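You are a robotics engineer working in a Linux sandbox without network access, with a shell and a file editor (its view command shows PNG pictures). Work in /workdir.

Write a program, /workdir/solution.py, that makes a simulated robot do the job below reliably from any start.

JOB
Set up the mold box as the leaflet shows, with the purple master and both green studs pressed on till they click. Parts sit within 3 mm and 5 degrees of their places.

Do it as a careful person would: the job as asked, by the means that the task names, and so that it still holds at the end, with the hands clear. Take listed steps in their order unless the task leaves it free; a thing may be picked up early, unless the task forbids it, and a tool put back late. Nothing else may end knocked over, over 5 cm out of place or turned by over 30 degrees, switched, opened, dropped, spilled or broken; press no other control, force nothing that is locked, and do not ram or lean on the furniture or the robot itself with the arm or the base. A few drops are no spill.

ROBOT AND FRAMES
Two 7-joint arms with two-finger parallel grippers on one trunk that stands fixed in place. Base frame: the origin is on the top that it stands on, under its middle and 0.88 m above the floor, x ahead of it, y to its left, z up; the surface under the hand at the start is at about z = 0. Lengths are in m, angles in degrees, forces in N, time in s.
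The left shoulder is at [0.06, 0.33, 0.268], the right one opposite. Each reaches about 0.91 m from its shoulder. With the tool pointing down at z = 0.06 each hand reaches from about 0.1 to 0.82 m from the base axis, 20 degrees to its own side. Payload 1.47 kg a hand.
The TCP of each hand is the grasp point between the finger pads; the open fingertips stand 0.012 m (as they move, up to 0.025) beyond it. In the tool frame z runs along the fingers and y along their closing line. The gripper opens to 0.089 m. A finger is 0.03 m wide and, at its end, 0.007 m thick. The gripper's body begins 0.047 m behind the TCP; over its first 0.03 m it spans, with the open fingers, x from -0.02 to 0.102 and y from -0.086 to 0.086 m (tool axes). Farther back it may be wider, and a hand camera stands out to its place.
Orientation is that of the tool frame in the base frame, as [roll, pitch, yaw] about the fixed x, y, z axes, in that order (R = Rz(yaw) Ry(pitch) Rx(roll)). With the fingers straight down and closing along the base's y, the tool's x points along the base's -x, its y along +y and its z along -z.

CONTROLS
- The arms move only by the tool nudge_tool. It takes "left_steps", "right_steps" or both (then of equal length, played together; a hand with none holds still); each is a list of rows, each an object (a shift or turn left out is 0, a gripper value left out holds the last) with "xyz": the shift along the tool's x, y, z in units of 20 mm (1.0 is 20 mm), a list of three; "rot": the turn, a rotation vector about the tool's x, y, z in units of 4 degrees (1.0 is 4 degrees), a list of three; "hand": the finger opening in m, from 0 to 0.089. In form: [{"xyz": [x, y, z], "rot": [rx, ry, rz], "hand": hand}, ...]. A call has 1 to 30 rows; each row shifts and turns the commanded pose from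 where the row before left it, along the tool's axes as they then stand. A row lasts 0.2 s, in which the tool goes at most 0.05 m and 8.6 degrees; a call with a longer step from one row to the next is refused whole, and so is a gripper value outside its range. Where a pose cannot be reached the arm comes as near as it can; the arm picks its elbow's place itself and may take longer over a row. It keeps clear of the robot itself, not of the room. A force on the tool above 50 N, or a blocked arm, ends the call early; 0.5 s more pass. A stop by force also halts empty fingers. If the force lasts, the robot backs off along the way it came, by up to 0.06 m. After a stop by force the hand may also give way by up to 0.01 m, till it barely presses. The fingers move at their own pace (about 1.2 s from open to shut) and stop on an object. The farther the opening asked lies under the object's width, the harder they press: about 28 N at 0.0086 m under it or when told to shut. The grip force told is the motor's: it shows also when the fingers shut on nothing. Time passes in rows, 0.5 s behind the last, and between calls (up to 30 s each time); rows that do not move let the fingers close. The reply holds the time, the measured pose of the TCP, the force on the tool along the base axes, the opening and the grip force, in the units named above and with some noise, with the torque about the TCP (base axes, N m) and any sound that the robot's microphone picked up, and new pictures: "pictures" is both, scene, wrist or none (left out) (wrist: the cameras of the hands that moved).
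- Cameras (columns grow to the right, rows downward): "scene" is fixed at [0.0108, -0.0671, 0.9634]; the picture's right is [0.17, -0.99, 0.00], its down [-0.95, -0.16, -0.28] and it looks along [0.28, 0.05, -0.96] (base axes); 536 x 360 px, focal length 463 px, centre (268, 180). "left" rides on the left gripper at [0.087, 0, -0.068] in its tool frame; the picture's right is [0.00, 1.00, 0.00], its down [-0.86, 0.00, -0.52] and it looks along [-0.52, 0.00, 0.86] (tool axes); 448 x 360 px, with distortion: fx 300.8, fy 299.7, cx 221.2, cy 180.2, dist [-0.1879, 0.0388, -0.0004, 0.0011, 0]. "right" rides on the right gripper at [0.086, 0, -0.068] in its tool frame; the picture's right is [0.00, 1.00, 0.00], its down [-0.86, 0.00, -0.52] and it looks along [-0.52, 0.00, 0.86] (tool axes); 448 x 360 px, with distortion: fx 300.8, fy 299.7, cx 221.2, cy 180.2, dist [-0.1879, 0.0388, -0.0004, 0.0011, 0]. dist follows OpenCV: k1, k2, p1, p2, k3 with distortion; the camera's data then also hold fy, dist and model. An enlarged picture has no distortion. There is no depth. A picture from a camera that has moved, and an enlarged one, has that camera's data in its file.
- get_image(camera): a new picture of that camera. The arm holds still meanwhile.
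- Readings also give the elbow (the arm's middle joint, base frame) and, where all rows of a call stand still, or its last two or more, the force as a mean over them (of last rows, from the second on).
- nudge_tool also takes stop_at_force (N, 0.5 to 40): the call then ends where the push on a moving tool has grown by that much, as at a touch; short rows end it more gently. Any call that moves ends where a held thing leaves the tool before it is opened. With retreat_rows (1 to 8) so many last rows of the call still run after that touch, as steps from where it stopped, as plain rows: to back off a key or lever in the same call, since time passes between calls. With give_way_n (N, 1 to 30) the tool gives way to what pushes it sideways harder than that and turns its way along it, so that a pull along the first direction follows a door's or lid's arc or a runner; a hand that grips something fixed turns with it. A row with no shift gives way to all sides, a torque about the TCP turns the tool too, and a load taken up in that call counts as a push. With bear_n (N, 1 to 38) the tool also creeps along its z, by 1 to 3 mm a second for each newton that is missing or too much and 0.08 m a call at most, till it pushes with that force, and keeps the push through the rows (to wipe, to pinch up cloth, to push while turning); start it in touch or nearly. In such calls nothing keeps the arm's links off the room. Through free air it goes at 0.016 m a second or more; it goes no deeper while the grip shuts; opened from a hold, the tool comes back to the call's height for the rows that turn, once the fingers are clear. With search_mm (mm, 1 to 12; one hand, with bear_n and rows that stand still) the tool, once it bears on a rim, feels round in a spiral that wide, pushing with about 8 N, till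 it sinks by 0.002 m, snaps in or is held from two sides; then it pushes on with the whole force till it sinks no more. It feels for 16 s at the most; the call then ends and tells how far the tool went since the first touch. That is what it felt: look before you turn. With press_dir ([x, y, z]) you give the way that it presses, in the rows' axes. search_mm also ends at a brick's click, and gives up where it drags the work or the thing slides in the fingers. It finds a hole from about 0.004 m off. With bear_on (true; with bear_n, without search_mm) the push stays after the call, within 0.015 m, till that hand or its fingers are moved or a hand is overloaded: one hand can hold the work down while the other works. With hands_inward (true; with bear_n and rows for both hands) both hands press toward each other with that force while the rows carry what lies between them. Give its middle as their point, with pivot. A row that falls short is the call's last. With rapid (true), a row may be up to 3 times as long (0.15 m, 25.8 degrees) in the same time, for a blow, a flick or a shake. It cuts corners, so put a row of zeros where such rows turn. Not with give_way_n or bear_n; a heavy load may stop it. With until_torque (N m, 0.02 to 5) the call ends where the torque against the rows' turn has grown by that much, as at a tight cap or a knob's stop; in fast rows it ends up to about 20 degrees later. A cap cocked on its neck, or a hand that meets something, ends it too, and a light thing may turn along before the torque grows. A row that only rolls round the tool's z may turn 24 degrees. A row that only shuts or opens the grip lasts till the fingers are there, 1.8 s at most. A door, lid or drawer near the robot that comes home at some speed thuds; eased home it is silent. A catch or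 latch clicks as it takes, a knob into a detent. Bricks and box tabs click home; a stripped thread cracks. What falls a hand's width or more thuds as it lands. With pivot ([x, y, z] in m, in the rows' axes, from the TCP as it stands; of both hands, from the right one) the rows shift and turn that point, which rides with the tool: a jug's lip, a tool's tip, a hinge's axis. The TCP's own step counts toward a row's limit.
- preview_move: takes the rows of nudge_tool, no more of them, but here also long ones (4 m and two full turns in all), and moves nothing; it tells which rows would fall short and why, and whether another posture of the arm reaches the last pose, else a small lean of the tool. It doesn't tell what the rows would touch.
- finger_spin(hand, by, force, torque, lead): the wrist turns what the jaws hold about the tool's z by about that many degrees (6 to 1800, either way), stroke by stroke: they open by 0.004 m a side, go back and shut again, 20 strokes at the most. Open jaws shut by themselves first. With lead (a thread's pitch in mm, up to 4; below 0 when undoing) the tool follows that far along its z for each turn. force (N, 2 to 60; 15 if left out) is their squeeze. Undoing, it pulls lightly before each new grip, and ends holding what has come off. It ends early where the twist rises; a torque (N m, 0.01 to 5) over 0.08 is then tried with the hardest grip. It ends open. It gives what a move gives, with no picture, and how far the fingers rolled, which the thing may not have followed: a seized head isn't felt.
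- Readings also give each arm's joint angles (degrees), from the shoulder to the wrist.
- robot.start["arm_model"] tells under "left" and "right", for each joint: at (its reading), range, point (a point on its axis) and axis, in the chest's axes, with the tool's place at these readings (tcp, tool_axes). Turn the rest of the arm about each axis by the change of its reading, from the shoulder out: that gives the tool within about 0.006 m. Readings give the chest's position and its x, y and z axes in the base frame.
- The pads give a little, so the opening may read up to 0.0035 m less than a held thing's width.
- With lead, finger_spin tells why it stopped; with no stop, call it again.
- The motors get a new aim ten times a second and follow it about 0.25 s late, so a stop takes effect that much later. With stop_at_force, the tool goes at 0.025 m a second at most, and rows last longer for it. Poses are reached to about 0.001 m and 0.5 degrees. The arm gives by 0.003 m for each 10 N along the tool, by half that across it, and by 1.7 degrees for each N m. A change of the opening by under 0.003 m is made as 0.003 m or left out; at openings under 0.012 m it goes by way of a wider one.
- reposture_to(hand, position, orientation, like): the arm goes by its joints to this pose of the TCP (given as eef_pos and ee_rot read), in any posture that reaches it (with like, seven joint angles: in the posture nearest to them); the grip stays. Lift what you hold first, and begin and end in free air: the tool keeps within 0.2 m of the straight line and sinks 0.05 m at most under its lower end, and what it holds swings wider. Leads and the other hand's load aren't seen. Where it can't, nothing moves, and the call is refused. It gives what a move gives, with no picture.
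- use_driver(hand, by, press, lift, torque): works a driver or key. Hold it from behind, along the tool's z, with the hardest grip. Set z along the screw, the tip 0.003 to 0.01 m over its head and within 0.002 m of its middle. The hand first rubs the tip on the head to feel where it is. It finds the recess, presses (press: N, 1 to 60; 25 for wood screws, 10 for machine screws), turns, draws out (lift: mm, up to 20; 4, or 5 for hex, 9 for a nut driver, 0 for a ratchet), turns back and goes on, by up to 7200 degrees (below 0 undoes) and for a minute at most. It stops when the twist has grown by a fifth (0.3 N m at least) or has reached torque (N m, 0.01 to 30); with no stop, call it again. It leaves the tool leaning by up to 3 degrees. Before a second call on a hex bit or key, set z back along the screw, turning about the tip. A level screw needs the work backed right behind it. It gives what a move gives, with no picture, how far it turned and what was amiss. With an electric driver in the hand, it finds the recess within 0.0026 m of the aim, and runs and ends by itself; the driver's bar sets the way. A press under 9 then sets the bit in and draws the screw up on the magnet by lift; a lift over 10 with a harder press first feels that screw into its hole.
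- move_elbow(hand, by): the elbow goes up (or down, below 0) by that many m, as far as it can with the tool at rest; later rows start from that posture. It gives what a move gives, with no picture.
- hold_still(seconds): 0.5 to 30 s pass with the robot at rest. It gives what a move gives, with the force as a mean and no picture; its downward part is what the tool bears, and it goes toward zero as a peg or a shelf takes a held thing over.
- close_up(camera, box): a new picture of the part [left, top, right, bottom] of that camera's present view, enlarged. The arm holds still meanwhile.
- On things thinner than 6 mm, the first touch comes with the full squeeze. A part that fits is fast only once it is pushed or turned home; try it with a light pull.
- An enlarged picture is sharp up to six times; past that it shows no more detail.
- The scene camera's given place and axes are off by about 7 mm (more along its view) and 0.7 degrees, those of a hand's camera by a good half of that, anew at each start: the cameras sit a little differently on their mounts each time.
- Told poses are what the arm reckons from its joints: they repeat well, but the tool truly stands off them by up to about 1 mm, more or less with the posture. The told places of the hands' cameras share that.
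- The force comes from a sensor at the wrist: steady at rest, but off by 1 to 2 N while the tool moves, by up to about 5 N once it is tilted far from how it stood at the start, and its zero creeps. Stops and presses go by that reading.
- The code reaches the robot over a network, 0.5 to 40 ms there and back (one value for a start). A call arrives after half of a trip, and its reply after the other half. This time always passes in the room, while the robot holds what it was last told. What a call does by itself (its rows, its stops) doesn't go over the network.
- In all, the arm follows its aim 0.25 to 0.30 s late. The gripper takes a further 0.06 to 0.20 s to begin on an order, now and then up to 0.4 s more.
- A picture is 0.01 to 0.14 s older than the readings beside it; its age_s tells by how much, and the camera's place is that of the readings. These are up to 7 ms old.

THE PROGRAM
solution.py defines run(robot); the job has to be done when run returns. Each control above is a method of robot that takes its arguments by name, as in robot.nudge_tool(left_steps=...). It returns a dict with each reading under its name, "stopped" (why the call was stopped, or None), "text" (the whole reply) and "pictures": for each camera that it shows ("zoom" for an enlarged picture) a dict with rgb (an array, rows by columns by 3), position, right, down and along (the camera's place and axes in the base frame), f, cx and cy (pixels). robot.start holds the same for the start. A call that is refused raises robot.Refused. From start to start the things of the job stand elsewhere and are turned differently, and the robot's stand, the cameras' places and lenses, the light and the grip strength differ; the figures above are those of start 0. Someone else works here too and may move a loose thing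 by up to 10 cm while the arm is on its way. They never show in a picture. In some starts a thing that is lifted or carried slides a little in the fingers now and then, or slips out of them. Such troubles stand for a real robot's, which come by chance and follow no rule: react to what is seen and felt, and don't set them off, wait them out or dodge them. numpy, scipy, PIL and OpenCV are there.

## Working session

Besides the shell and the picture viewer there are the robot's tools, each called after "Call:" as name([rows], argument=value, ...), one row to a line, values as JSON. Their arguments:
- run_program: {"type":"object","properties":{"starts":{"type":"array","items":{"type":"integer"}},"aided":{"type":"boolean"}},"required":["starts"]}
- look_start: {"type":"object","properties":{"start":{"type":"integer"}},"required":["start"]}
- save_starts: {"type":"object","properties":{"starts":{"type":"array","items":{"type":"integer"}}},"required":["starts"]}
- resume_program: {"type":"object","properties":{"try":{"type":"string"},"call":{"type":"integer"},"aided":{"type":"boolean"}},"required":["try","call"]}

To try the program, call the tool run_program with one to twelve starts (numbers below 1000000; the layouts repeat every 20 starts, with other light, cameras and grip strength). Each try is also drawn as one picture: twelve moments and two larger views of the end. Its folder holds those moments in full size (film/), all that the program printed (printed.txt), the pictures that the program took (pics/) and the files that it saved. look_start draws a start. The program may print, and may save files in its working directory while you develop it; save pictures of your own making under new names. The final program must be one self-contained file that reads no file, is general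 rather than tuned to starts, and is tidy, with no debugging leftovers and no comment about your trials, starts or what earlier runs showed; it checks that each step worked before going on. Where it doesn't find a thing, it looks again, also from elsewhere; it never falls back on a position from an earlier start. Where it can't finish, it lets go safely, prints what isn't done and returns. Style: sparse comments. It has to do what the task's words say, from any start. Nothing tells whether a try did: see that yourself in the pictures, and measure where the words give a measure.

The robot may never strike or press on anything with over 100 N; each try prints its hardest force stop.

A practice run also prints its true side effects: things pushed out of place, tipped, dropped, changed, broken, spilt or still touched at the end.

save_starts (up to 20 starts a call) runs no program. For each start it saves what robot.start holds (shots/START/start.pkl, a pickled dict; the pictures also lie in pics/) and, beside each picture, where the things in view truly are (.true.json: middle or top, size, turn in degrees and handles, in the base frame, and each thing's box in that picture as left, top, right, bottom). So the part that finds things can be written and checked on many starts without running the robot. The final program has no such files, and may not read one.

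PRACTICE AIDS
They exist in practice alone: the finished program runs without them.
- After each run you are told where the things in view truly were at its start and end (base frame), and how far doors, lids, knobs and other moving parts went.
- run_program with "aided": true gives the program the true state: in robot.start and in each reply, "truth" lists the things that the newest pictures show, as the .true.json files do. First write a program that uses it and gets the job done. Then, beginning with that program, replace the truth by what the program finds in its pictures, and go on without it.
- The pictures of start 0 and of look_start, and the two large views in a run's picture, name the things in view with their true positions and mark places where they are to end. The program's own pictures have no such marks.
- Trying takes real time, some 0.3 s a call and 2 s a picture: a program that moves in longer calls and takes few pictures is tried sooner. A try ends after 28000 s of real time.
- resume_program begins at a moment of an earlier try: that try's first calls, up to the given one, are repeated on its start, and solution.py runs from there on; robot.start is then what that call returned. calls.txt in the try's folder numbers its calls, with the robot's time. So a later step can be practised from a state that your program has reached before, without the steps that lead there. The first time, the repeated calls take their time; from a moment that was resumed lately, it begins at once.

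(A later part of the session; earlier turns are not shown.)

```bash
cd /workdir/dev; cat src/4_bench.py
```

```text
class Bench:
    """What is known of the work place, and the moves that look at it."""

    def __init__(self, robot):
        self.link = Link(robot)
        self.arms = left, right = Arm(self.link, 'left'), Arm(self.link, 'right')
        left.other, right.other = right, left
        self.arm = right
        self.board, self.base = None, None
        self.base_seen, self.surveyed, self.setbacks = False, False, 0
        self.parts, self.cleats, self.views, self.doubts = [], [], [], []
        self.zones = [block(pose(), (0.47, 1), (-2, 2), (0.42, 2))]

    def resting(self):
        return [part for part in self.parts if all(part is not arm.held for arm in self.arms)]

    def loose(self, kind):
        return [part for part in self.resting() if part.kind == kind and part.seat is None]

    def seated(self, kind):
        return [part for part in self.parts if part.kind == kind and part.seat is not None]

    def room(self):
        return STAND + self.zones

    def make_room(self, part):
        """Moves back the board and the keep-out zones where a part lies in them, as the real things must be behind it."""
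        def cleared(T, *shape, most=0.045):
            shifts = np.array([d * turn('z', a)[:, 0] for d in np.arange(0, most, 0.0005) for a in range(0, 360, 30)])
            corners = carry(part.T, OUTLINES[part.kind]) - shifts[:, None]
            return moved(T, shifts[np.argmax(distance([(T, *shape)], corners).min(1) > 0)]), *shape

        if part.bottom < 0.002:
            self.board = cleared(*solid(self.board, (*BOARD_HALF, BOARD_TOP)), most=0.003)[0]
        self.zones = [cleared(*zone) for zone in room_solids(self.board)]

    def airspace(self):
        high = [part.solid() for part in self.resting() if part.astray]
        return self.room() + high + [block(pose(), (-2, 2), (-2, 2), (-1, CLUTTER_TOP))]

    def things(self, without=None):
        solids = [part.solid() for part in self.resting() if part is not without] + self.cleats
        if self.base is not None:
            solids.append(block(self.base, (-BASE_HALF, BASE_HALF), (-BASE_HALF, BASE_HALF), (-BASE_HEIGHT, 0)))
            solids += [solid(self.base @ pose((x, y, 0)), (0.004, 0.004, PIN_HEIGHT), 0.004) for x, y in ((0, 0), *STUD_PINS)]
        return solids

    def obstacles(self, without=None):
        board = [] if self.board is None else [solid(self.board, (*BOARD_HALF, BOARD_TOP))]
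        return self.room() + self.things(without) + board + [block(pose(), (-2, 2), (-2, 2), (-1, 0))]

    def lift(self, arm):
        """Raises a hand, with what it holds, above everything on the board."""
        spheres = arm.tool_spheres()
        lowest = np.min(carry(arm.aim, spheres[:, :3])[:, 2] - spheres[:, 3])
        if lowest < CLUTTER_TOP + 0.004:
            arm.rise(arm.aim[2, 3] + CLUTTER_TOP + 0.012 - lowest, 0.012)

    def draw_back(self):
        """Takes the hands out from under the shelf."""
        for arm in self.arms:
            if arm.aim[0, 3] > 0.38:
                arm.slide(moved(arm.aim, (0.37 - arm.aim[0, 3], 0, 0)), 0.005, stop=8)

    def park(self, arm):
        if np.abs(arm.joints - arm.REST).max() > 0.3:
            self.lift(arm)
            arm.travel(arm.REST, self.airspace())

    def fitness(self, arm, T, loyalty):
        own_side = np.clip(T[1, 3] / 0.1, -1, 1) * (1 if arm.side == 'left' else -1)
        room_at_base = 1 if self.base is None else np.linalg.norm(self.base[:2, 3] - arm.chain.points[0, :2])
        chance = 1.5 * arm.random.random() * (self.setbacks > 2)
        return 0.15 * own_side + loyalty * (arm is self.arm) - 20 * arm.walled * max(0, 0.31 - room_at_base) + chance

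    def reach(self, options, arms=None, loyalty=0.1):
        """Takes the fittest arm to the start of the best of some (path, bonus) and tells which that is."""
        paths, bonus = [path for path, _ in options], np.array([extra for _, extra in options])
        choices = []
        arms = arms or [arm for arm in self.arms if arm.held] or self.arms
        for arm in arms if options else ():
            postures, merit = arm.postures(paths, self.obstacles(), arm.other.joints if arm.other.held else arm.REST)
            merit = merit + bonus + self.fitness(arm, paths[0][0], loyalty)
            choices += [(merit[i], i, arm, postures[i]) for i in np.flatnonzero(np.isfinite(merit))]
        problem, failed = Unreachable('out of reach'), {arm: [] for arm in arms}
        for _, i, arm, q in sorted(choices, key=lambda choice: -choice[0]):
            T = paths[i][0]
            if len(failed[arm]) > 5 or sum(np.abs(T - F)[:, 2:].max() < 0.03 for F in failed[arm]) > 1:
                continue
            if self.board is not None and not arm.other.held:
                self.park(arm.other)
            self.lift(arm)
            self.arm = arm
            try:
                arm.travel(q, self.airspace(), T)
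                arm.preview(paths[i][1:])
                return i
            except Unreachable as error:
                problem = error
                failed[arm].append(T)
        raise problem

    def overview(self, point, slant=0, headings=(180, 0, 90, -90), arms=None, distance=0.35):
        """A wide picture of a point, along a line that leans by about `slant` toward one of the headings."""
        offset = CAMERA + turn('y', -SIGHT_ANGLE) @ (0, 0, distance)
        self.reach([([tool_at(point, heading, SIGHT_ANGLE - slant - more, offset)], -0.1 * i - more / 30)
                    for i, heading in enumerate(headings) for more in (0, 10)], arms)
        return self.arm.look()

    def in_front(self, point, leeway=0):
        x, y = point[:2] - self.board[:2, 3]
        return x < 0.125 + leeway and -0.44 < y < 0.5

    def over_base(self, point, margin=0.002):
        return self.surveyed and np.abs(carry(np.linalg.inv(self.base), point)[:2]).max() < BASE_HALF + margin

    def guess_wall(self, kind, view, outline, place):
        """Pose of a wall that stands on the board, else a rough one of a wall that has gone astray."""
        planes, (along, length) = view.tangents(outline, place, []), long_axis(view, outline, place[2])
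        on_base, whole = self.over_base(place), 0.1 < length < 0.2
        if whole and not on_base and len(planes) >= 40:
            T, misfit = fit_outline(kind, planes, lambda x: level(*(place + (*x[:2], 0)), along + x[2]), (0.02, 0.02, 20))
            if misfit < 1.0:
                return T
        known = view.share_on(outline, [part for part in self.loose(kind) if part.upright], 1.2) > 0.7
        if known or len(planes) < 20 or not (whole or on_base):
            return None
        return pose(view.on_plane(view.pixels(place), 0.06 if on_base else 0.02)[0], turn('xz', (90, along)))

    def note_parts(self, whole):
        """Adds the loose parts that a wide picture shows and forgets those that are gone from their places."""
        for kind, half in HALF.items():
            # A lost wall may lie against the other one of its colour.
            masked = [part for part in self.resting() if part.kind == kind in WALLS
                      and (part.seat is not None or self.lost(kind) and whole.shows_standing(part))]
            found, view = [], whole.without(masked)
            for place, area, outline in view.blobs(kind, BOARD_TOP + half[2]):
                # The foot of the leaflet, whose print has the same colours, counts only in the search for a lost part.
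                if not self.in_front(place, 0.035 * self.lost(kind)):
                    continue
                if view.share_on(outline, self.seated(kind), 1.2) > 0.7:
                    continue
                if kind in WALLS:
                    found.append(self.guess_wall(kind, view, outline, place) if area > 4e-4 else None)
                elif 0.3 < area / (4 * half[0] * half[2]) < 3:
                    higher = view.on_plane(view.pixels(place), place[2] + BASE_HEIGHT)[0]
                    found.append(pose(higher if self.over_base(higher) else place))
            found = [Part(kind, T) for T in found if T is not None]
            for part in [part for part in self.resting() if part.kind == kind and part not in masked]:
                near = [new for new in found if np.linalg.norm(new.p[:2] - part.p[:2]) < (0.06 if part.astray and new.astray else 0.02)]
                if near:
                    new = min(near, key=lambda new: np.linalg.norm(new.p - part.p))
                    found.remove(new)
                    if part.astray and not new.astray:
                        part.T = new.T
                elif part.seat is None and view.lacks(part, self.things(part)):
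                    self.parts.remove(part)
            for new in found:
                if (new.upright and not self.over_base(new.p)) or self.lost(kind):
                    self.parts.append(new)

    def note_base(self, view, near=None):
        """Updates the base from a picture and gives the dots found, if any."""
        prior = self.base if near is None else near
        z = BOARD_TOP + BASE_HEIGHT if prior is None else prior[2, 3]
        windows = [(np.r_[view.eye[:2], z], 0.28)]
        if prior is not None:
            windows.insert(0, (prior[:3, 3], 0.085))
        for centre, half in windows:
            dots = [dot for dot in find_dots(view, centre, half) if dot[1][0] < self.board[0, 3] + 0.135]
            guess, matched = match_dots(dots, prior)
            if matched:
                self.place_base(fit_base([(view, matched)], guess)[0])
                return matched
        return None

    def place_base(self, T):
        for part in self.parts:
            if part.seat is not None:
                part.sit(T, part.seat, part.drift)
        self.base, self.base_seen = T, True

    def scan(self, x, y, *how):
        view = self.overview(carry(self.board, (x, y, BOARD_TOP)), *how)
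        if not self.base_seen or self.surveyed:
            self.note_base(view)
        if self.arm.calibrated:
            self.note_parts(view)
        return view

    def search(self, found, near):
        """Looks over the table, place by place, until `found` holds."""
        spots = [(0, 0), (0, 0.24), (0, -0.24), (0, 0.22, 22, (-90, -70, -110)), (0, -0.22, 22, (90, 70, 110)),
                 (-0.1, 0.12), (-0.1, -0.12), (0.04, 0.11, 20), (0.04, -0.11, 20), (-0.05, 0.34), (-0.05, -0.34),
                 (0, 0.3, 15, (90, 45, 135, 0)), (0, -0.3, 15, (-90, -45, -135, 0))]
        spots.sort(key=lambda spot: np.linalg.norm(carry(self.board, (*spot[:2], 0))[:2] - near[:2]))
        for spot in spots:
            if found():
                break
            with contextlib.suppress(Unreachable):
                self.scan(*spot)
        return bool(found())

    def trusted(self, part):
        return part.seat is not None or all(np.linalg.norm(part.p[:2] - place[:2]) > 0.025 for place in self.doubts)

    def lacking(self, kind):
        return sum(part.kind == kind and self.trusted(part) for part in self.parts) < COUNT[kind]

    def lost(self, kind):
        return self.surveyed and self.lacking(kind)

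    def all_known(self):
        return not any(map(self.lacking, COUNT))

    def find_board(self):
        self.views = []
        for x, y in ((0.27, -0.06), (0.22, -0.15), (0.3, -0.12)):
            self.views.append(self.overview((x, y, 0), arms=self.arms[1:], distance=0.46))
            self.board = fit_board(self.views)
            if self.board is not None:
                break
        else:
            raise GiveUp('the board was not found')
        self.zones = room_solids(self.board)
        self.note_base(self.views[-1])
        self.views += [self.scan(0, -0.24), self.scan(0, 0.24)]
        self.board = fit_board(self.views, self.board)

    def find_parts(self):
        self.board = fit_board(self.views, self.board)
        self.zones = room_solids(self.board)
        for view in self.views[-2:]:
            self.note_parts(view)
        for side in (-1, 1):
            self.scan(0, 0.22 * side, 22, [heading * side for heading in (-90, -70, -110)])
        self.search(self.all_known, self.board[:3, 3])
        self.cleats = [solid(at_height(part.T, 0.01), (0.031, 0.0095, 0.01)) for part in self.parts
                       if part.kind in WALLS and part.upright]
        self.surveyed = True

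    def need_base(self):
        if not self.search(lambda: self.base_seen, (self.arm.pose if self.base is None else self.base)[:3, 3]):
            raise GiveUp('the base was not found')

    def measure_base(self):
        """Measures the base from where the hand stands and tells whether it is still about where it was."""
        before = self.base
        self.base_seen = bool(self.note_base(self.arm.look()))
        return self.base_seen and np.linalg.norm(self.base[:3, 3] - before[:3, 3]) < 0.012 and np.abs(self.base - before).max() < 0.15

    def calibrate(self, arm):
        """Finds how the camera truly sits on the hand, from the base's dots seen from all sides."""
        self.need_base()
        sightings = []
        for side, z, aside in ((180, 0.125, -0.035), (90, 0.125, 0.035), (0, 0.125, -0.035), (-90, 0.125, 0.035),
                               (0, 0.23, 0), (180, 0.23, 0)):
            before = self.base
            try:
                self.reach([([tool_at((*before[:2, 3], z), side + d, 0, (0, aside, 0))], -abs(d) / 60)
                            for d in (0, -20, 20, -40, 40)], [arm])
            except Unreachable:
                continue
            view = arm.look()
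            matched = self.note_base(view)
            if matched and len(matched) > 1:
                sightings.append((view, matched))
        if len(sightings) < 4:
            self.base_seen = False
            raise Setback('too few views of the base')
        base, mount, misfit = fit_base(sightings, at_height(self.base, BOARD_TOP + BASE_HEIGHT), arm.mount)
        if misfit > 0.002:
            raise Setback('the base moved while it was measured')
        arm.mount, arm.calibrated = mount, True
        self.place_base(base)

    def outline(self, part, rough=False):
        """An enlarged picture of a part from where the hand stands, with its outline and rough place if it is there."""
        x, y, z = HALF[part.kind]
        alike = [other for other in self.resting() if other.kind == part.kind and other is not part]
        view = self.arm.look(part.p, max(x, z) + (0.045 if rough else 0.018)).without(alike)
        blobs = view.blobs(part.kind, part.p[2], 5)
        place, _, outline = min((blob for blob in blobs if blob[1] > y * z), key=lambda blob: np.linalg.norm(blob[0] - part.p),
                                default=(None, None, None))
        if place is None or np.linalg.norm(place - part.p) > (0.06 if rough or part.kind in WALLS else 0.035):
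            return view, None, None
        if part.kind in WALLS:
            # Other things and the sheen cut a wall's patch into pieces.
            outline = np.vstack([outline] + [piece for spot, area, piece in blobs
                                             if area > 2e-5 and view.share_on(piece, [part], 1) > 0.9
                                             or rough and area > 2e-4 and np.linalg.norm(spot - part.p) < 0.07 and self.in_front(spot)])
            if rough:
                place = view.on_plane(cv2.minAreaRect(outline)[0], part.p[2])[0]
        return view, outline, place

    def lose(self, part):
        self.parts.remove(part)
        if part.astray:
            self.doubts.append(part.p)
        self.note_parts(self.arm.look())
        raise Setback(f'the {NAMES[part.kind]} is not where it was')

    def inspect(self, part):
        """Measures the full pose of a part from two sides."""
        views, outlines, places, wall = [], [], [], part.kind in WALLS
        rough = part.astray or (not wall and self.over_base(part.p, 0.02))
        radius, near = HALF[part.kind][0], 0.16 if wall else max(0.085, 0.128 - part.p[2])
        rim = part.p + np.array([(radius * math.cos(a), radius * math.sin(a), 0) for a in np.arange(0, 6, 0.78)])
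        ways = [(h, 0, near, 0) for h in range(0, 360, 15)]
        ways += [(h, *way) for h in range(0, 360, 30) for way in ((-20, near, -0.5), (-35, near + 0.03, -1), (0, near + 0.08, -1))]
        for _ in range(2):
            options = []
            for heading, tilt, back, bonus in ways:
                T = tool_at(part.p, heading, tilt, (0, 0, back))
                eye = carry(T, CAMERA)
                seen = np.mean(sight_gap(eye, rim, self.things(part)) > 0.002)
                if seen > 0.3 and (not views or angle_between(eye - part.p, views[0].eye - part.p) > 27):
                    options.append(([T], bonus + 3 * seen + self.arm.random.random() * (self.setbacks > 0)))
            self.reach(options, loyalty=1 if views else 0.1)
            view, outline, place = self.outline(part, rough)
            if outline is None:
                self.lose(part)
            part.T = pose(place, part.T[:3, :3])
            views.append(view)
            outlines.append(outline)
            places.append(place)
        if rough or not wall:
            part.T = pose(crossing_point([view.eye for view in views], places), part.T[:3, :3])
        planes = [view.tangents(outline, part.p, self.things(part)) for view, outline in zip(views, outlines)]
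        if min(map(len, planes)) < 15:
            self.lose(part)
        planes, flip = np.vstack(planes), turn('x', 180)
        if wall:
            starts = [turn('xz', (roll, azimuth(part.T[:3, 0]) + d)) for roll in (0, -45, 45, 90) for d in (0, -25, 25)]
        else:
            starts = [np.eye(3), flip] + [turn('yz', (90, a)) for a in range(0, 360, 45)]
        part.T, misfit = fit_free(part.kind, planes, part.p, starts)
        # Where both ends show nearly the same outline, the hole or the slots tell them apart.
        if (tilt_of(part.T) > 40 if wall else abs(tilt_of(part.T) - 90) > 50) and sum(view.shows_inverted(part) for view in views) > 0:
            part.T, misfit = fit_free(part.kind, planes, part.p, [part.T[:3, :3] @ flip])
        if misfit > 1.5 + 0.05 * self.setbacks:
            self.parts.remove(part)
            self.doubts.append(part.p)
            raise Setback(f'that was no {NAMES[part.kind]}')
        part.T = settled(part)
        self.make_room(part)

    def fallen_beside(self, part):
        """The fallen walls that may lean on a standing one and merge with its outline."""
        return [other for other in self.loose(part.kind)
                if other.astray and part.seat is None and not part.astray and np.linalg.norm(other.p - part.p) < 0.08]

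    def refine(self, part, lengthwise=0.01):
        """Measures a part from where the hand stands and gives the misfit to resting as it did."""
        start, (view, outline, place) = part.T, self.outline(part)
        planes = [] if outline is None else view.tangents(outline, place, self.things(part))
        if len(planes) < 15:
            return np.inf
        frame, lean = turn('z', azimuth(start[:3, 0])), 0
        for other in self.fallen_beside(part):
            # Only its far side shows truly, and it gives way by tipping about its foot.
            planes = planes[planes[:, :3] @ frame[:, 1] * (frame[:, 1] @ (other.p - part.p)) < 0]
            lean = -math.degrees(1 / HALF[part.kind][2])

        def placed(x):
            return pose(start[:3, 3] + frame[:, :2] @ x[:2], turn('z', x[2]) @ start[:3, :3] @ turn('x', lean * x[1]))

        turning = 5 if tilt_of(start) > 45 or part.kind in WALLS else 1e-3
        T, misfit = fit_outline(part.kind, planes, placed, (lengthwise, 0.01, turning))
        if np.linalg.norm(T[:3, 3] - start[:3, 3]) > 0.015:
            return np.inf
        part.T = T
        return misfit

    def face_wall(self, part):
        """Takes a camera to the side of a standing wall, where both of its ends show alike."""
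        along = azimuth(part.T[:3, 0])
        self.reach([([tool_at((*part.p[:2], 0.165), along + side + d, tilt)], -abs(d) / 40 - abs(tilt) / 30)
                    for side in (90, -90) for d in (0, -25, 25) for tilt in (0, -15, 12)])

    def sits(self, part):
        """Measures a wall against its seat from where the hand stands."""
        misfit = self.refine(part)
        miss = np.linalg.inv(self.base @ part.seat) @ part.T
        along, across, _ = miss[:3, 3]
        part.sit(self.base, part.seat, along if part.kind == 'blue' else 0)
        return misfit < 1.2 and abs(along) < 0.004 and abs(across) < 0.003 and abs(azimuth(miss[:3, 0])) < 3

    def box_is_sound(self):
        """Checks the walls last put in, from a corner or two; one that is amiss counts as loose again."""
        suspects = self.seated('orange') or self.seated('blue')
        for corner in (45, 135):
            if suspects:
                heading = azimuth(self.base[:3, 0]) + corner
                self.note_base(self.overview(self.base[:3, 3] + (0, 0, 0.02), 20, (heading, heading + 180), distance=0.26))
                suspects = [part for part in suspects if not self.sits(part)]
        for part in suspects:
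            print(f'One {NAMES[part.kind]} does not sit right.')
            part.seat = None
        return not suspects
```

```bash
cd /workdir/dev; sed -n 1,260p src/5_job.py
```

```text
class Job(Bench):
    """Handles the parts."""

    def finger_room(self, part, T, width, solids, least):
        """The merit and the opening of a grasp at T, if the hand has at least so much room there."""
        if all(np.abs(T[:3, :3] - R).max() > 0.1 for R in part.failed_grasps):
            lowest = min(carry(T, (x, y, tip_reach(width)))[2] for x in (-0.015, 0.015) for y in (-width / 2, width / 2))
            near = [s for s in solids if s[0][2, 3] + np.abs(s[0][2, :3]) @ s[1] > lowest - 0.001]
            for spare, needed in ((0.018, 0.004), (0.011, 0.003), (0.006, least)):
                opening = min(0.089, width + spare)
                gap = sphere_gap(near, np.vstack([BODY_SPHERES + (0, 0, 0, 0.003), finger_spheres(opening)]), T)
                if gap > needed:
                    return np.interp(gap, (0, 0.003, 0.006), (-2, 0.5, 1)) + 30 * spare, opening
        return -np.inf, None

    def grasps(self, part, ways, least=0.002):
        """The best clear grasp for each direction, as (merit, tool pose, width, opening).

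        A way is (heading, tilt, where along the tool's x the part is to sit, bonus)."""
        corners, bottom, solids, best = carry(part.T, OUTLINES[part.kind]), part.bottom, self.obstacles(part), {}
        tips = TIP_HEIGHT[part.kind] + np.array([0, 0.0025, 0.004, 0.005, 0.006] if part.kind == 'stud' and not least else [0])
        for heading, tilt, offset, bonus in ways:
            width = np.ptp(corners @ turn('z', heading)[:, 1])
            centred = tool_at(part.p, heading, tilt, (offset, 0, tip_reach(width)))
            corner = min(carry(centred, (x, 0, tip_reach(width)))[2] for x in (-0.015, 0.015))
            for tip in tips:
                T = moved(centred, (0, 0, bottom + max(tip - part.p[2], 0.002 - corner)))
                hold = pad_hold(carry(np.linalg.inv(T), corners), width) if part.kind == 'stud' else 1
                if hold < -0.0015:
                    break
                merit, opening = self.finger_room(part, T, width, solids, least)
                merit += bonus - abs(tilt) / 15 - 600 * max(0, 0.004 - hold) - 1500 * max(0, 0.0005 - hold)
                if merit > best.get((heading, tilt), [-np.inf])[0]:
                    best[heading, tilt] = merit, T, width, opening
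                if opening:
                    break
        return list(best.values())

    def stray_grasps(self, part):
        """Clear grasps on a wall in any pose, by its faces or by its long edges, there also with a more level hand."""
        solids, corners, found = self.obstacles(part), carry(part.T, OUTLINES[part.kind]), []
        depths = {1: (-0.014,) if self.fallen_beside(part) else (-0.003, -0.012), 2: (0.008, 0.004, 0.001)}
        for (axis, slope), sign, pitch, along in itertools.product(((1, 1), (2, 1), (2, 0.5), (2, 0)), (1, -1),
                                                                   (0, 8, -15, 15, -30, 30), (0.058, 0.05, 0.04, 0.022, 0)):
            y = sign * part.T[:3, axis] * (1, 1, slope)
            skew = angle_between(y, sign * part.T[:3, axis])
            if abs(part.T[2, axis]) > 0.75 or slope < 1 and not 4 < skew < 25:
                continue
            y /= np.linalg.norm(y)
            width, down = np.ptp(corners @ y), (y[2] * y - (0, 0, 1)) / math.sqrt(1 - y[2] ** 2)
            R = np.c_[np.cross(y, down), y, down] @ turn('y', pitch)
            point = part.p + along * part.T[:3, 0] * np.sign(part.T[:3, 0] @ R[:, 0])
            point += down * HALF[part.kind][2] * math.sin(math.radians(skew))
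            jaws = np.linspace((0, -width / 2, 0), (0, width / 2, 0), 15) + (0, 0, tip_reach(width) - 0.015)
            for rank, deep in enumerate(depths[axis]):
                T = pose(point - R[:, 2] * (tip_reach(width) - deep), R)
                merit, opening = self.finger_room(part, T, width, solids, 0)
                if opening and distance(solids, carry(T, jaws)).min() > 0:
                    merit += 15 * min(along, 0.08 - along) * (1 if axis == 2 else -1) + (axis == 1 and part.T[2, 2] > 0)
                    merit -= 0.25 * rank + skew / 12 + angle_between(R[:, 2], (0, 0, -1)) / 30
                    found.append((merit, T, width, opening))
                    break
        return found

    def straddle(self, T, shifts):
        """Brings the open fingers to T; where a fingertip lands on something, it tries a little to the side."""
        arm = self.arm
        for shift in shifts:
            goal = T @ pose((shift, 0, 0))
            if shift:
                arm.slide(at_height(goal, arm.aim[2, 3] + 0.004), 0.003, stop=5)
            if not arm.slide(goal, 0.005, stop=5) or arm.pose[2, 3] < goal[2, 3] + 0.002:
                return True
        return False

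    def pick(self, part, grasps):
        name, wall = NAMES[part.kind], part.kind in WALLS
        hover = max(0.125, part.bottom + (0.15 if wall else 0.07))

        def path(T):
            back = T @ pose((0, 0, -0.04)) if wall else moved(T, (0, 0, 0.04))
            return [at_height(back, max(hover, back[2, 3] + 0.02)), back, T]

        part.tries += 1
        _, T, width, opening = grasps[self.reach([(path(T), merit) for merit, T, _, _ in grasps])]
        arm, before = self.arm, part.T
        arm.grip(opening)
        hidden = sight_gap(carry(arm.pose, CAMERA), part.p[None], self.things(part))[0] < 0.003
        # Seen end on, a wall hardly shows its place along its length.
        if not hidden and self.refine(part, 1e-5 if wall else 0.01) > (5.5 if wall else 1.2 + 0.3 * self.setbacks):
            self.lose(part)
        above, back, T = path(T if wall and not part.upright else part.T @ np.linalg.inv(before) @ T)
        arm.go(moved(above, (0, 0, -0.01)))
        part.failed_grasps.append(T[:3, :3])
        if arm.slide(back, 0.005, stop=5) or not self.straddle(T, (0,) if wall else (0, 0.002, -0.002)):
            raise Setback(f'the fingers met something at the {name}')
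        unloaded = arm.force
        arm.grip(0)
        if not (width if wall and width > 0.03 else 2 * min(HALF[part.kind])) - 0.003 < arm.opening < width + 0.0035:
            arm.grip(opening)
            raise Setback(f'the fingers missed the {name}')
        arm.held, arm.in_hand = part, between_pads(part.kind, np.linalg.inv(arm.pose) @ part.T, arm.opening)
        # Drawn out along its slots, a wall leaves behind one that it crosses.
        start, out = arm.aim, 0.03 * part.T[:3, 2] if wall and 3 < tilt_of(part.T) < 45 else (0, 0, 0.012)
        arm.slide(moved(start, out), 0.004)
        if np.linalg.norm(arm.force - unloaded) > 6:
            arm.slide(start, 0.004)
            self.let_go(opening - arm.opening)
            raise Setback(f'the {name} is stuck')
        part.failed_grasps, part.tries = [], 0
        self.lift(arm)

    def let_go(self, spare):
        arm = self.arm
        arm.held.T = arm.pose @ arm.in_hand
        arm.held = None
        arm.grip(min(0.089, arm.opening + spare))

    def above(self, T):
        """The tool pose straight over T from which the hand and its load clear everything on the board."""
        spheres = self.arm.tool_spheres()
        lowest = np.min(carry(T, spheres[:, :3])[:, 2] - spheres[:, 3])
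        return moved(T, (0, 0, max(0.02, CLUTTER_TOP + 0.012 - lowest)))

    def set_down(self, places, tilts, roll=0):
        """Puts the held part down at the best of some (point, heading, bonus), with the tool tilted."""
        arm, options = self.arm, []
        part = arm.held
        for (point, heading, bonus), (tilt, extra) in itertools.product(places, tilts):
            T = tool_at(point, heading, tilt, arm.in_hand[:3, 3]) @ pose(R=turn('x', roll))
            T = moved(T, (0, 0, point[2] - Part(part.kind, T @ arm.in_hand).bottom))
            options.append(([self.above(T), T], bonus + extra))
        T = options[self.reach(options, [arm])][0][1]
        if not arm.slide(moved(T, (0, 0, 0.012)), 0.005, stop=5) and not arm.slide(moved(T, (0, 0, -0.03)), 0.001, stop=2.5):
            raise Setback(f'nothing bore the {NAMES[part.kind]}')
        self.let_go(0.016)
        part.T = settled(Part(part.kind, T @ arm.in_hand))
        self.lift(arm)

    def free_spots(self, part, count=4):
        """The clearest places on the board, each with its merit; a wall is to lie across the board."""
        grid = np.array([(x, y, BOARD_TOP) for x in np.arange(-0.06, 0.041, 0.02) for y in np.arange(-0.16, 0.161, 0.01)])
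        length = np.outer(np.linspace(-1, 1, 5), (0.045 * (part.kind in WALLS), 0, 0))
        gap = distance(self.things(part) + self.room(), carry(self.board, grid[:, None] + length) + (0, 0, 0.01)).min(1)
        gap = np.minimum(gap, BOARD_HALF[0] - np.abs(grid[:, 0]) - length.max() / 2)
        spots = carry(self.board, grid)
        merit = np.minimum(gap, 0.055) / 0.02 - 2 * np.linalg.norm(spots - part.p, axis=1)
        best = []
        for i in np.argsort(-merit):
            if len(best) < count and all(np.linalg.norm(spots[i] - spot) > 0.03 for spot, _ in best):
                best.append((spots[i], merit[i]))
        return best

    def put_aside(self):
        """Puts the held part on a clear place: a wall level, the master or a stud with its top toward the robot."""
        arm = self.arm
        spots = self.free_spots(arm.held)
        if arm.held.kind in WALLS:
            pitch = wrap(math.degrees(math.atan2(arm.in_hand[2, 0], arm.in_hand[0, 0])), 180)
            # Held by its faces and not right way up, it is laid flat.
            topple = arm.opening < BY_FACES and arm.in_hand[2, 2] > -0.7
            self.set_down([(spot, heading, merit) for spot, merit in spots for heading in (0, 180)],
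                          [(pitch, 0), (0, -9)] if abs(pitch) < 46 else [(0, 0)], 20 * topple)
        else:
            heading = 180 + azimuth(arm.in_hand[:3, 2])
            self.set_down([(spot, heading + d, merit - abs(d) / 200) for spot, merit in spots
                           for d in (0, -45, 45, -90, 90, 180)], [(0, 0)])

    def relocate(self, part):
        """Moves a part to a clear place, by any grasp that there is room for; a wall is stood up there."""
        if part.kind in WALLS:
            self.pick(part, self.stray_grasps(part))
            if self.arm.opening > BY_FACES:
                self.hand_over()
        else:
            def askew(d):
                # Held aslant or by its round end, a lying stud may be squeezed out.
                return abs(wrap(d, 90)) / 8 + 3.5 * (part.kind == 'stud' and abs(wrap(d, 180)) > 45)

            toward, lying = azimuth(part.T[:3, 2]), abs(tilt_of(part.T) - 90) < 60
            square = azimuth(self.board[:3, 0]) - toward + np.arange(0, 360, 90)
            self.pick(part, self.grasps(part, [
                (toward + d, tilt, offset, -lying * askew(d) - 40 * abs(offset))
                for d in [*range(0, 360, 15), -7, 7, 173, 187, *square] for tilt in (0, 7, 11, -16, 16, -30, 30, 40)
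                for offset in np.arange(-0.018, 0.0121, 0.0015)], 0))
        self.put_aside()

    def turn_up(self, part):
        """Turns a stud or the master toward upright."""
        tilt, toward = tilt_of(part.T), azimuth(part.T[:3, 2])
        self.pick(part, self.grasps(part, [(toward + d, 0, offset, 60 * offset) for offset in (-0.005, -0.008)
                                           for d in (range(0, 360, 15) if tilt > 170 else [0])]))
        if part.kind == 'stud' and abs(tilt - 90) < 20:
            # The seated master is the one support that leaves room for a nearly level hand.
            top = self.base[:3, 3] + (0, 0, 2 * HALF['master'][2])
            self.set_down([(top + turn('z', h) @ (0.003, 0, 0), h, 0) for h in range(0, 360, 20)], [(75, 0), (68, -0.5)])
            part.T = pose(top + (0, 0, HALF['stud'][2]))
        else:
            self.set_down([(spot, h, merit) for spot, merit in self.free_spots(part) for h in range(0, 360, 45)],
                          [(65, 0), (56, -0.3)])

    def hand_over(self):
        """Passes a wall that is held by its long edges to the other hand, which takes it by its faces."""
        giver, taker, part = self.arm, self.arm.other, self.arm.held
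        holding = np.linalg.inv(giver.in_hand)
        away = -np.sign(giver.in_hand[0, 0])
        along = carry(holding, (0, 0, tip_reach(giver.opening)))[0] + 0.051 * away
        grasp = tool_at((along, 0, 0.005), 90 - 90 * away, -12, (0, 0, tip_reach(0.006)))
        meetings = [pose((x, 0, 0.22), turn('xz', (roll, yaw)))
                    for x in (0.25, 0.31) for roll in (-35, 35, -55, 55) for yaw in range(0, 360, 30)]
        postures, merit = giver.postures([[T @ holding] for T in meetings], self.airspace(), taker.REST)
        paths = [[T @ grasp @ pose((0, 0, -0.06)), T @ grasp] for T in meetings]
        fit = np.flatnonzero(np.isfinite(merit))
        merit[fit] += [taker.postures([paths[i]], self.airspace(), postures[i])[1][0] for i in fit]
        best = merit.argmax()
        if not np.isfinite(merit[best]):
            raise Setback('there is no room for the hands to meet')
        giver.travel(postures[best], self.airspace(), meetings[best] @ holding)
        self.reach([(paths[best], 0)], [taker])
        taker.grip(0.028)
        taker.go(giver.pose @ giver.in_hand @ grasp, 0.005, stop=5)
        taker.grip(0)
        if abs(taker.opening - 2 * HALF[part.kind][1]) > 0.003:
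            taker.grip(0.028)
            taker.slide(paths[best][0])
            raise Setback('the hands did not meet')
        giver.held, taker.held, taker.in_hand = None, part, np.linalg.inv(grasp)
        giver.grip(0.075)
        giver.slide(giver.aim @ pose((0, 0, -0.06)))

    def hover_over_base(self, targets, bonus=lambda choice: 0):
        """Takes the hand over the best of the paths `targets()`, measures the base from there and gives that path."""
        for _ in range(4):
            self.need_base()
            paths = targets()
            hovers = [self.above(path[0]) if self.arm.held else at_height(path[0], 0.125) for path in paths]
            choice = self.reach([([hover, *path], bonus(i)) for i, (hover, path) in enumerate(zip(hovers, paths))])
            if self.measure_base():
                path = targets()[choice]
                self.arm.go(at_height(path[0], self.arm.aim[2, 3] - 0.004), 0.005, stop=4)
                return path
        raise Setback('the base does not stay in its place')

    def centre_base(self):
        """Draws an overhanging base onto the board, so that it cannot tip under a push."""
        self.need_base()
        local = carry(np.linalg.inv(self.board), self.base[:3, 3])[:2]
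        need = np.clip(local, 0.049 - BOARD_HALF, BOARD_HALF - 0.049) - local
        if np.linalg.norm(need) < 0.009:
            return
        shift = self.board[:3, :2] @ need
        goal = solid(moved(self.base, shift), (BASE_HALF, BASE_HALF, BASE_HEIGHT))
        for part in self.loose('master') + self.loose('stud'):
            if sphere_gap([goal], part.spheres(part.T)) < 0.015:
                self.inspect(part)
                with contextlib.suppress(Unreachable):
                    self.relocate(part)
        if self.arm.held:
            raise Setback('there is no room to put things aside')
        width, tip = (0.038, 0.014) if self.seated('master') else (0.008, 0.002)
```

```bash
cd /workdir/dev; sed -n 261,520p src/5_job.py
```

```text
        def paths():
            grasps = [tool_at(self.base[:3, 3] + (0, 0, tip + tip_reach(width)), azimuth(shift) + d)
                      for d in (90, -90, 60, -60, 120, -120)]
            return [[T, moved(T, shift)] for T in grasps]

        start, end = self.hover_over_base(paths, lambda choice: 0.3 * (choice < 2))
        arm = self.arm
        arm.grip(width + 0.012)
        arm.go(start, 0.005, stop=5)
        arm.grip(0)
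        if abs(arm.opening - width) < 0.003:
            arm.slide(end, 0.003, stop=15)
            self.place_base(moved(self.base, arm.pose[:3, 3] - start[:3, 3]))
        arm.grip(width + 0.012)
        arm.rise(0.125)
        if not self.measure_base() or np.linalg.norm(self.base[:2, 3] - end[:2, 3]) > 0.01:
            raise Setback('the base did not come along')

    def next_loose(self, kind):
        def sure():
            return [part for part in self.loose(kind) if self.trusted(part)]

        if not self.search(sure, self.arm.pose[:3, 3]) and not self.loose(kind):
            raise GiveUp(f'no loose {NAMES[kind]} was found')
        return min(sure() or self.loose(kind), key=lambda part: (part.astray, part.tries // 2, np.linalg.norm(part.p - self.base[:3, 3])))

    def take(self, kind, ways):
        """Takes a loose part in one of the `ways(part)`, after standing it up or moving it clear if need be."""
        for _ in range(7):
            part = self.next_loose(kind)
            if self.fallen_beside(part):
                self.relocate(part)
                continue
            standing_wall = kind in WALLS and part.upright
            if standing_wall:
                self.face_wall(part)
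            if not standing_wall or self.refine(part) > 1.2:
                self.inspect(part)
            if part.astray:
                raise Setback(f'the {NAMES[kind]} does not stand on the board')
            try:
                if part.upright:
                    return self.pick(part, self.grasps(part, ways(part)))
                if tilt_of(part.T) > 45:
                    self.turn_up(part)
                    continue
            except Unreachable:
                if self.arm.held:
                    raise
            self.relocate(part)
        raise Setback(f'the {NAMES[kind]} could not be stood up')

    def fit_on_pin(self, kind, seat):
        def outward():
            return azimuth(self.base[:3, :3] @ seat[:3, 3])

        def ways(_):
            if kind == 'master':
                return [(h, 0, 0, 0) for h in range(0, 360, 15)]
            return [(h, 0, offset, -abs(wrap(h - outward() - flip)) / 300)
                    for h in range(0, 360, 15) for offset, flip in ((-0.003, 0), (0.003, 180))]

        def paths():
            # A stud is held toward the master, so that the fingers pass beside it.
            headings = range(0, 360, 30) if kind == 'master' else [outward() + 180 * (arm.in_hand[0, 3] > 0)]
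            return [[tool_at((self.base @ seat)[:3, 3], heading, 0, arm.in_hand[:3, 3])] for heading in headings]

        self.take(kind, ways)
        arm, part = self.arm, self.arm.held
        T, = self.hover_over_base(paths)
        borne = arm.slide(moved(T, (0, 0, PIN_HEIGHT + 0.005)), 0.005, stop=5)
        borne = borne or arm.slide(moved(T, (0, 0, -0.004)), 0.0015, stop=5)
        for push in (lambda: arm.slide(moved(T, (0, 0, -0.004)), 0.0015, stop=9), arm.feel_for_hole, arm.feel_for_hole):
            if borne and 0.0035 < arm.pose[2, 3] - T[2, 3] < 0.018:
                push()
        if not borne or arm.pose[2, 3] > T[2, 3] + 0.0035:
            raise Setback(f'the {NAMES[kind]} did not go onto its pin')
        self.let_go(0.009)
        self.press_home(part)
        part.sit(self.base, seat)
        self.measure_base()

    def press_home(self, part):
        """Presses on the top of a part on its pin with shut fingers, until it has clicked."""
        arm = self.arm
        needed = 1 + len(self.seated('master') + self.seated('stud'))
        if self.link.clicks < needed:
            top = (*part.p[:2], self.base[2, 3] + 2 * HALF[part.kind][2])
            T = tool_at(top, azimuth(arm.aim[:3, 0]), 0, (np.sign(arm.in_hand[0, 3]) * 0.004, 0, tip_reach(0)))
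            arm.go(moved(T, (0, 0, 0.014)), 0.01)
            arm.grip(0)
            if not arm.slide(moved(T, (0, 0, -0.004)), 0.002, stop=4) or arm.pose[2, 3] > T[2, 3] + 0.005:
                raise Setback(f'the {NAMES[part.kind]} is not on its pin')
        for force, preload in ((20, 0), (38, 0), (38, 0.004), (38, 0.007)):
            if self.link.clicks < needed:
                if preload:
                    arm.slide(moved(arm.aim, (0, 0, -preload)), 0.002)
                arm.slide(moved(arm.aim, (0, 0, -0.03)), 0.001, stop=force)
        self.lift(arm)
        if self.link.clicks < needed:
            raise Setback(f'the {NAMES[part.kind]} did not click')

    def feel_down(self, T, z):
        """Lowers the held wall at about T until the hand is under z, feeling sideways where it sticks."""
        arm = self.arm
        for step in FEELING:
            goal = moved(T, turn('z', azimuth(T[:3, 0]))[:, :2] @ step)
            arm.slide(at_height(goal, arm.aim[2, 3]), 0.005, stop=8)
            arm.slide(at_height(goal, z - 0.008), 0.002, stop=7)
            if arm.pose[2, 3] < z:
                return True
        return False

    def lower_wall(self, T, seat):
        """Lowers the held wall into its seat, for which the tool's pose is about T."""
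        arm, crossing = self.arm, self.arm.held.kind == 'orange'
        depth = 2 * HALF['blue'][2] if crossing else GROOVE_DEPTH
        # A touch beside its place gives the height to reach, however deep the wall hangs in the fingers.
        beside = moved(T, self.base[:3, :3] @ (0.25 * seat[:3, 3] * (1, 1, 0) + 0.01 * crossing * seat[:3, 0]))
        arm.go(at_height(beside, arm.aim[2, 3]), 0.005, stop=4)
        if not (arm.slide(moved(beside, (0, 0, depth + 0.012)), 0.005, stop=4)
                or arm.slide(moved(beside, (0, 0, depth - 0.007)), 0.003, stop=3)) or arm.pose[2, 3] > T[2, 3] + depth + 0.02:
            return False
        floor = arm.pose[2, 3] - depth
        arm.rise(arm.pose[2, 3] + 0.003)
        if crossing:
            # Aimed at the slots where they are, it then draws the blue walls into line.
            first, second = sorted(self.seated('blue'), key=lambda part: part.seat[0, 3])
            slots = self.base @ seat @ level(0, (first.drift + second.drift) / 2, 0, math.degrees((second.drift - first.drift) / 0.08))
            if not self.feel_down(slots @ np.linalg.inv(self.base @ seat) @ T, floor + 0.02):
                return False
            first.drift = second.drift = 0.0
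        return self.feel_down(T, floor + 0.003)

    def fit_wall(self, kind, seat):
        self.take(kind, lambda part: [(azimuth(part.T[:3, 0]) + flip, tilt, 0, 0) for flip in (0, 180) for tilt in (0, -18, 18)])
        arm, part = self.arm, self.arm.held
        T, = self.hover_over_base(lambda: [[self.base @ seat @ level(0, 0, 0, flip) @ np.linalg.inv(arm.in_hand)] for flip in (0, 180)])
        if not self.lower_wall(T, seat):
            raise Setback(f'the {NAMES[kind]} did not go into its groove')
        self.let_go(0.01)
        part.sit(self.base, seat)

    def missing(self):
        return [(kind, seat) for kind, seat in PLAN if not any(part.seat is seat for part in self.parts)]

    def advance(self):
        """Does the next thing. Tells whether there was nothing left to do."""
        kind, seat = (self.missing() + [(None, None)])[0]
        # A stray wall waits, while it is not in the way and another one stands ready.
        ready = min((part.tries for part in self.loose(kind) if not part.astray), default=np.inf)
        strays = [part for part in self.resting() if part.astray and (
            part.tries + 1 < ready or any(self.over_base(sphere[:3], 0.015) for sphere in part.spheres(part.T)))]
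        if kind in ('master', 'stud'):
            self.centre_base()
            self.fit_on_pin(kind, seat)
        elif kind and strays:
            topmost = max(strays, key=lambda part: part.p[2])
            self.inspect(topmost)
            if topmost.astray:
                self.relocate(topmost)
        elif self.box_is_sound():
            if kind is None:
                return True
            self.fit_wall(kind, seat)
        return False

    def empty_fingers(self, arm, part):
        """After a slip: lets out, low over a clear place, what may have lodged between the fingers."""
        arm.grip(0)
        if arm.opening > 0.0008:
            poses = [tool_at(spot + (0, 0, 0.004), heading, 0, (0, 0, tip_reach(0.02)))
                     for spot, _ in self.free_spots(part) for heading in range(0, 360, 90)]
            arm.slide(poses[self.reach([([at_height(T, 0.15), T], 0) for T in poses], [arm])], 0.005, stop=4)
            arm.grip(0.025)
        arm.grip(0.05)

    def recover(self, setback):
        where = self.arm.pose[:3, 3]
        if isinstance(setback, Slipped):
            self.parts.remove(setback.part)
            self.empty_fingers(setback.arm, setback.part)
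        self.lift(self.arm)
        for arm in self.arms:
            if arm.held:
                self.arm = arm
                self.put_aside()
        if self.surveyed:
            self.search(self.all_known, where)
            with contextlib.suppress(Unreachable):
                self.scan(*carry(np.linalg.inv(self.board), self.base[:3, 3])[:2])

    def attempt(self, step, *arguments):
        setback = None
        for count in range(16):
            try:
                self.setbacks = count
                if setback:
                    self.recover(setback)
                return step(*arguments)
            except (Setback, ValueError) as trouble:
                print('Setback:', trouble)
                setback = trouble
        raise GiveUp('too many setbacks')

    def work(self):
        self.attempt(self.draw_back)
        self.attempt(self.find_board)
        for arm in self.arms:
            self.attempt(self.calibrate, arm)
        self.attempt(self.find_parts)
        if not any(self.attempt(self.advance) for _ in range(24)):
            raise GiveUp('the parts do not stay in their places')

    def put_down_here(self):
        self.arm.slide(at_height(self.arm.aim, 0.01), 0.005, stop=3)
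        self.let_go(0.016)

    def withdraw(self):
        for arm, release in itertools.product(self.arms, (self.put_aside, self.put_down_here)):
            if arm.held:
                self.arm = arm
                with contextlib.suppress(Setback):
                    release()
        for arm in self.arms:
            with contextlib.suppress(Setback):
                self.park(arm)


def run(robot):
    job = Job(robot)
    try:
        job.work()
        print('The mold box is set up.')
    except GiveUp as reason:
        print(f"Not done, as {reason}. Not in place: {', '.join(NAMES[kind] for kind, _ in job.missing())}.")
    finally:
        job.withdraw()
```

```bash
cd /workdir/dev; cat endcheck.py; echo ----; grep -n -B6 -A6 "seated False" ../runs/047_start151/log.txt | cut -c1-200; echo ----; grep -n -B8 -A4 "out of reach" ../runs/047_start156/log.txt | cut -c1-200 | head -60; echo; grep REFUSED ../runs/047_start158/log.txt | cut -c1-260; cat ../runs/047_start154/printed.txt | head -20
```

```text
import sys,glob,pickle,numpy as np,os
for d in sorted(glob.glob('/workdir/runs/%s*'%sys.argv[1])):
    f=d+'/views.pkl'
    if not os.path.exists(f): continue
    tr=pickle.load(open(f,'rb'))[-1]['truth']
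    b=[t for t in tr if t['name']=='grooved base'][0]; a=np.radians(b['yaw']); R=np.array([[np.cos(a),np.sin(a)],[-np.sin(a),np.cos(a)]])
    out=[]
    for t in tr:
        if t['name'] in('blue wall','orange wall','locating stud','paperweight master'):
            p=R@(np.array(t['centre'][:2])-b['centre'][:2])*1000
            w={'b':(0,40,48),'o':(40,0,48),'l':(25,25,36),'p':(0,0,41)}[t['name'][0]]
            out.append('%s%.1f/%d'%(t['name'][0],np.linalg.norm(np.r_[np.abs(p),t['centre'][2]*1000]-w),t['tilt']))
    print(os.path.basename(d),' '.join(out))
----
122-      #380 touch 7 at [ 0.1 -0.6  4.8]
123-  let go #380 [0.2627 0.0032 0.0756] part [0.2627 0.0028 0.0479] head 86 q [ 22.   1.  36. 145.  -1.  35. -26.]
124-STEP #381 advance [] t=585 cpu=20
125-  refine 0.22 n48 orange [ 0.3431 -0.0003  0.0474] tilt 0 az -93 | no truth
126-  seated True drift 0.0 [1] orange [ 0.3422 -0.0016  0.0474] tilt 0 az -94 | no truth
127-  refine 1.45 n34 orange [0.2706 0.004  0.0474] tilt 0 az -87 | no truth
128:  seated False drift 0.0 [1] orange [0.2624 0.0037 0.0474] tilt 0 az -94 | no truth
129-  refine 0.12 n40 orange [0.2628 0.0027 0.0474] tilt 0 az -94 | no truth
130-  seated True drift 0.0 [1] orange [0.2624 0.0039 0.0474] tilt 0 az -94 | no truth
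131-The mold box is set up.
132-END calls 392 views 72 cpu 21
----
65-      #225 nudge_tool ['heard: snap']
66-      #225 touch 9 at [ 0.6 -0.1  3.9]
67-  let go #225 [0.21   0.0741 0.055 ] part [0.2074 0.0763 0.0358] head 140 q [ 28.  14.  41. 136. -16.  34. -58.]
68-  base True [0.1797 0.0991 0.0268] -175.4 0.04 [4] no truth
69-STEP #228 advance ['blue'] t=340 cpu=27
70-  refine 0.09 n48 blue [0.2151 0.2849 0.036 ] tilt 0 az 180 | no truth
71-  refine 0.15 n48 blue [0.2151 0.2852 0.036 ] tilt 0 az -180 | no truth
72-  picked #241 right head 0 w 0.006 in_hand [ 0.0002 -0.      0.0285] q [ 50.  42.  39.  77. -26.  70.  90.]
73:Setback: out of reach
74-      #245 touch 2.5 at [-0.   0.4 29.8]
75-  let go #245 [0.2348 0.2194 0.0643] part [0.235  0.2195 0.0358] head -0 q [ 41.  38.  37. 101. -29.  51.  91.]
76-  refine 0.11 n48 blue [0.2349 0.2194 0.036 ] tilt 0 az 180 | no truth
77-  refine 0.41 n48 blue [0.2349 0.2194 0.036 ] tilt 0 az 180 | no truth
78-  picked #262 right head 0 w 0.006 in_hand [0.0002 0.     0.0278] q [56. 25. 20. 96. -9. 60. 78.]
79:Setback: out of reach
80-      #266 touch 2.5 at [-0.1  0.2 30.1]
81-  let go #266 [0.2348 0.2192 0.0639] part [0.2349 0.2192 0.0361] head 0 q [ 57.  33.  18. 101. -13.  48.  80.]
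82-  refine 0.05 n48 blue [0.2349 0.219  0.036 ] tilt 0 az -180 | no truth
83-  refine 0.55 n48 blue [0.2349 0.2191 0.036 ] tilt 0 az -180 | no truth

      #146 REFUSED reposture_to was refused: it found no way there; nothing moved {'hand': 'right', 'position': [0.16, 0.24, 0.125], 'orientation': [180.0, -11.0, -150.042], 'like': [60.778, 34.051, 20.999, 88.605, -3.569, 66.471, -129.192]} from [40.7, 9.2, 1
      #152 REFUSED reposture_to was refused: it found no way there; nothing moved {'hand': 'right', 'position': [0.162, 0.24, 0.125], 'orientation': [-180.0, -11.0, -135.042], 'like': [55.3, 37.487, 29.857, 85.54, -11.858, 70.411, -138.874]} from [41.7, 42.0, 
      #153 REFUSED reposture_to was refused: it found no way there; nothing moved {'hand': 'right', 'position': [0.162, 0.241, 0.125], 'orientation': [180.0, -16.0, -150.042], 'like': [57.586, 38.27, 24.553, 82.95, -3.102, 72.192, -130.028]} from [41.7, 42.0, 
      #154 REFUSED reposture_to was refused: it found no way there; nothing moved {'hand': 'right', 'position': [0.162, 0.24, 0.125], 'orientation': [180.0, -16.0, -135.042], 'like': [45.365, 47.792, 47.117, 77.982, -23.004, 79.92, -132.947]} from [41.7, 42.0,
      #156 REFUSED reposture_to was refused: it found no way there; nothing moved {'hand': 'right', 'position': [0.162, 0.24, 0.125], 'orientation': [180.0, 16.0, 44.958], 'like': [44.08, 48.889, 49.502, 77.872, -24.931, 80.493, 48.119]} from [43.3, 45.0, 41.4
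The mold box is set up.
END calls 521 views 89 cpu 66
```

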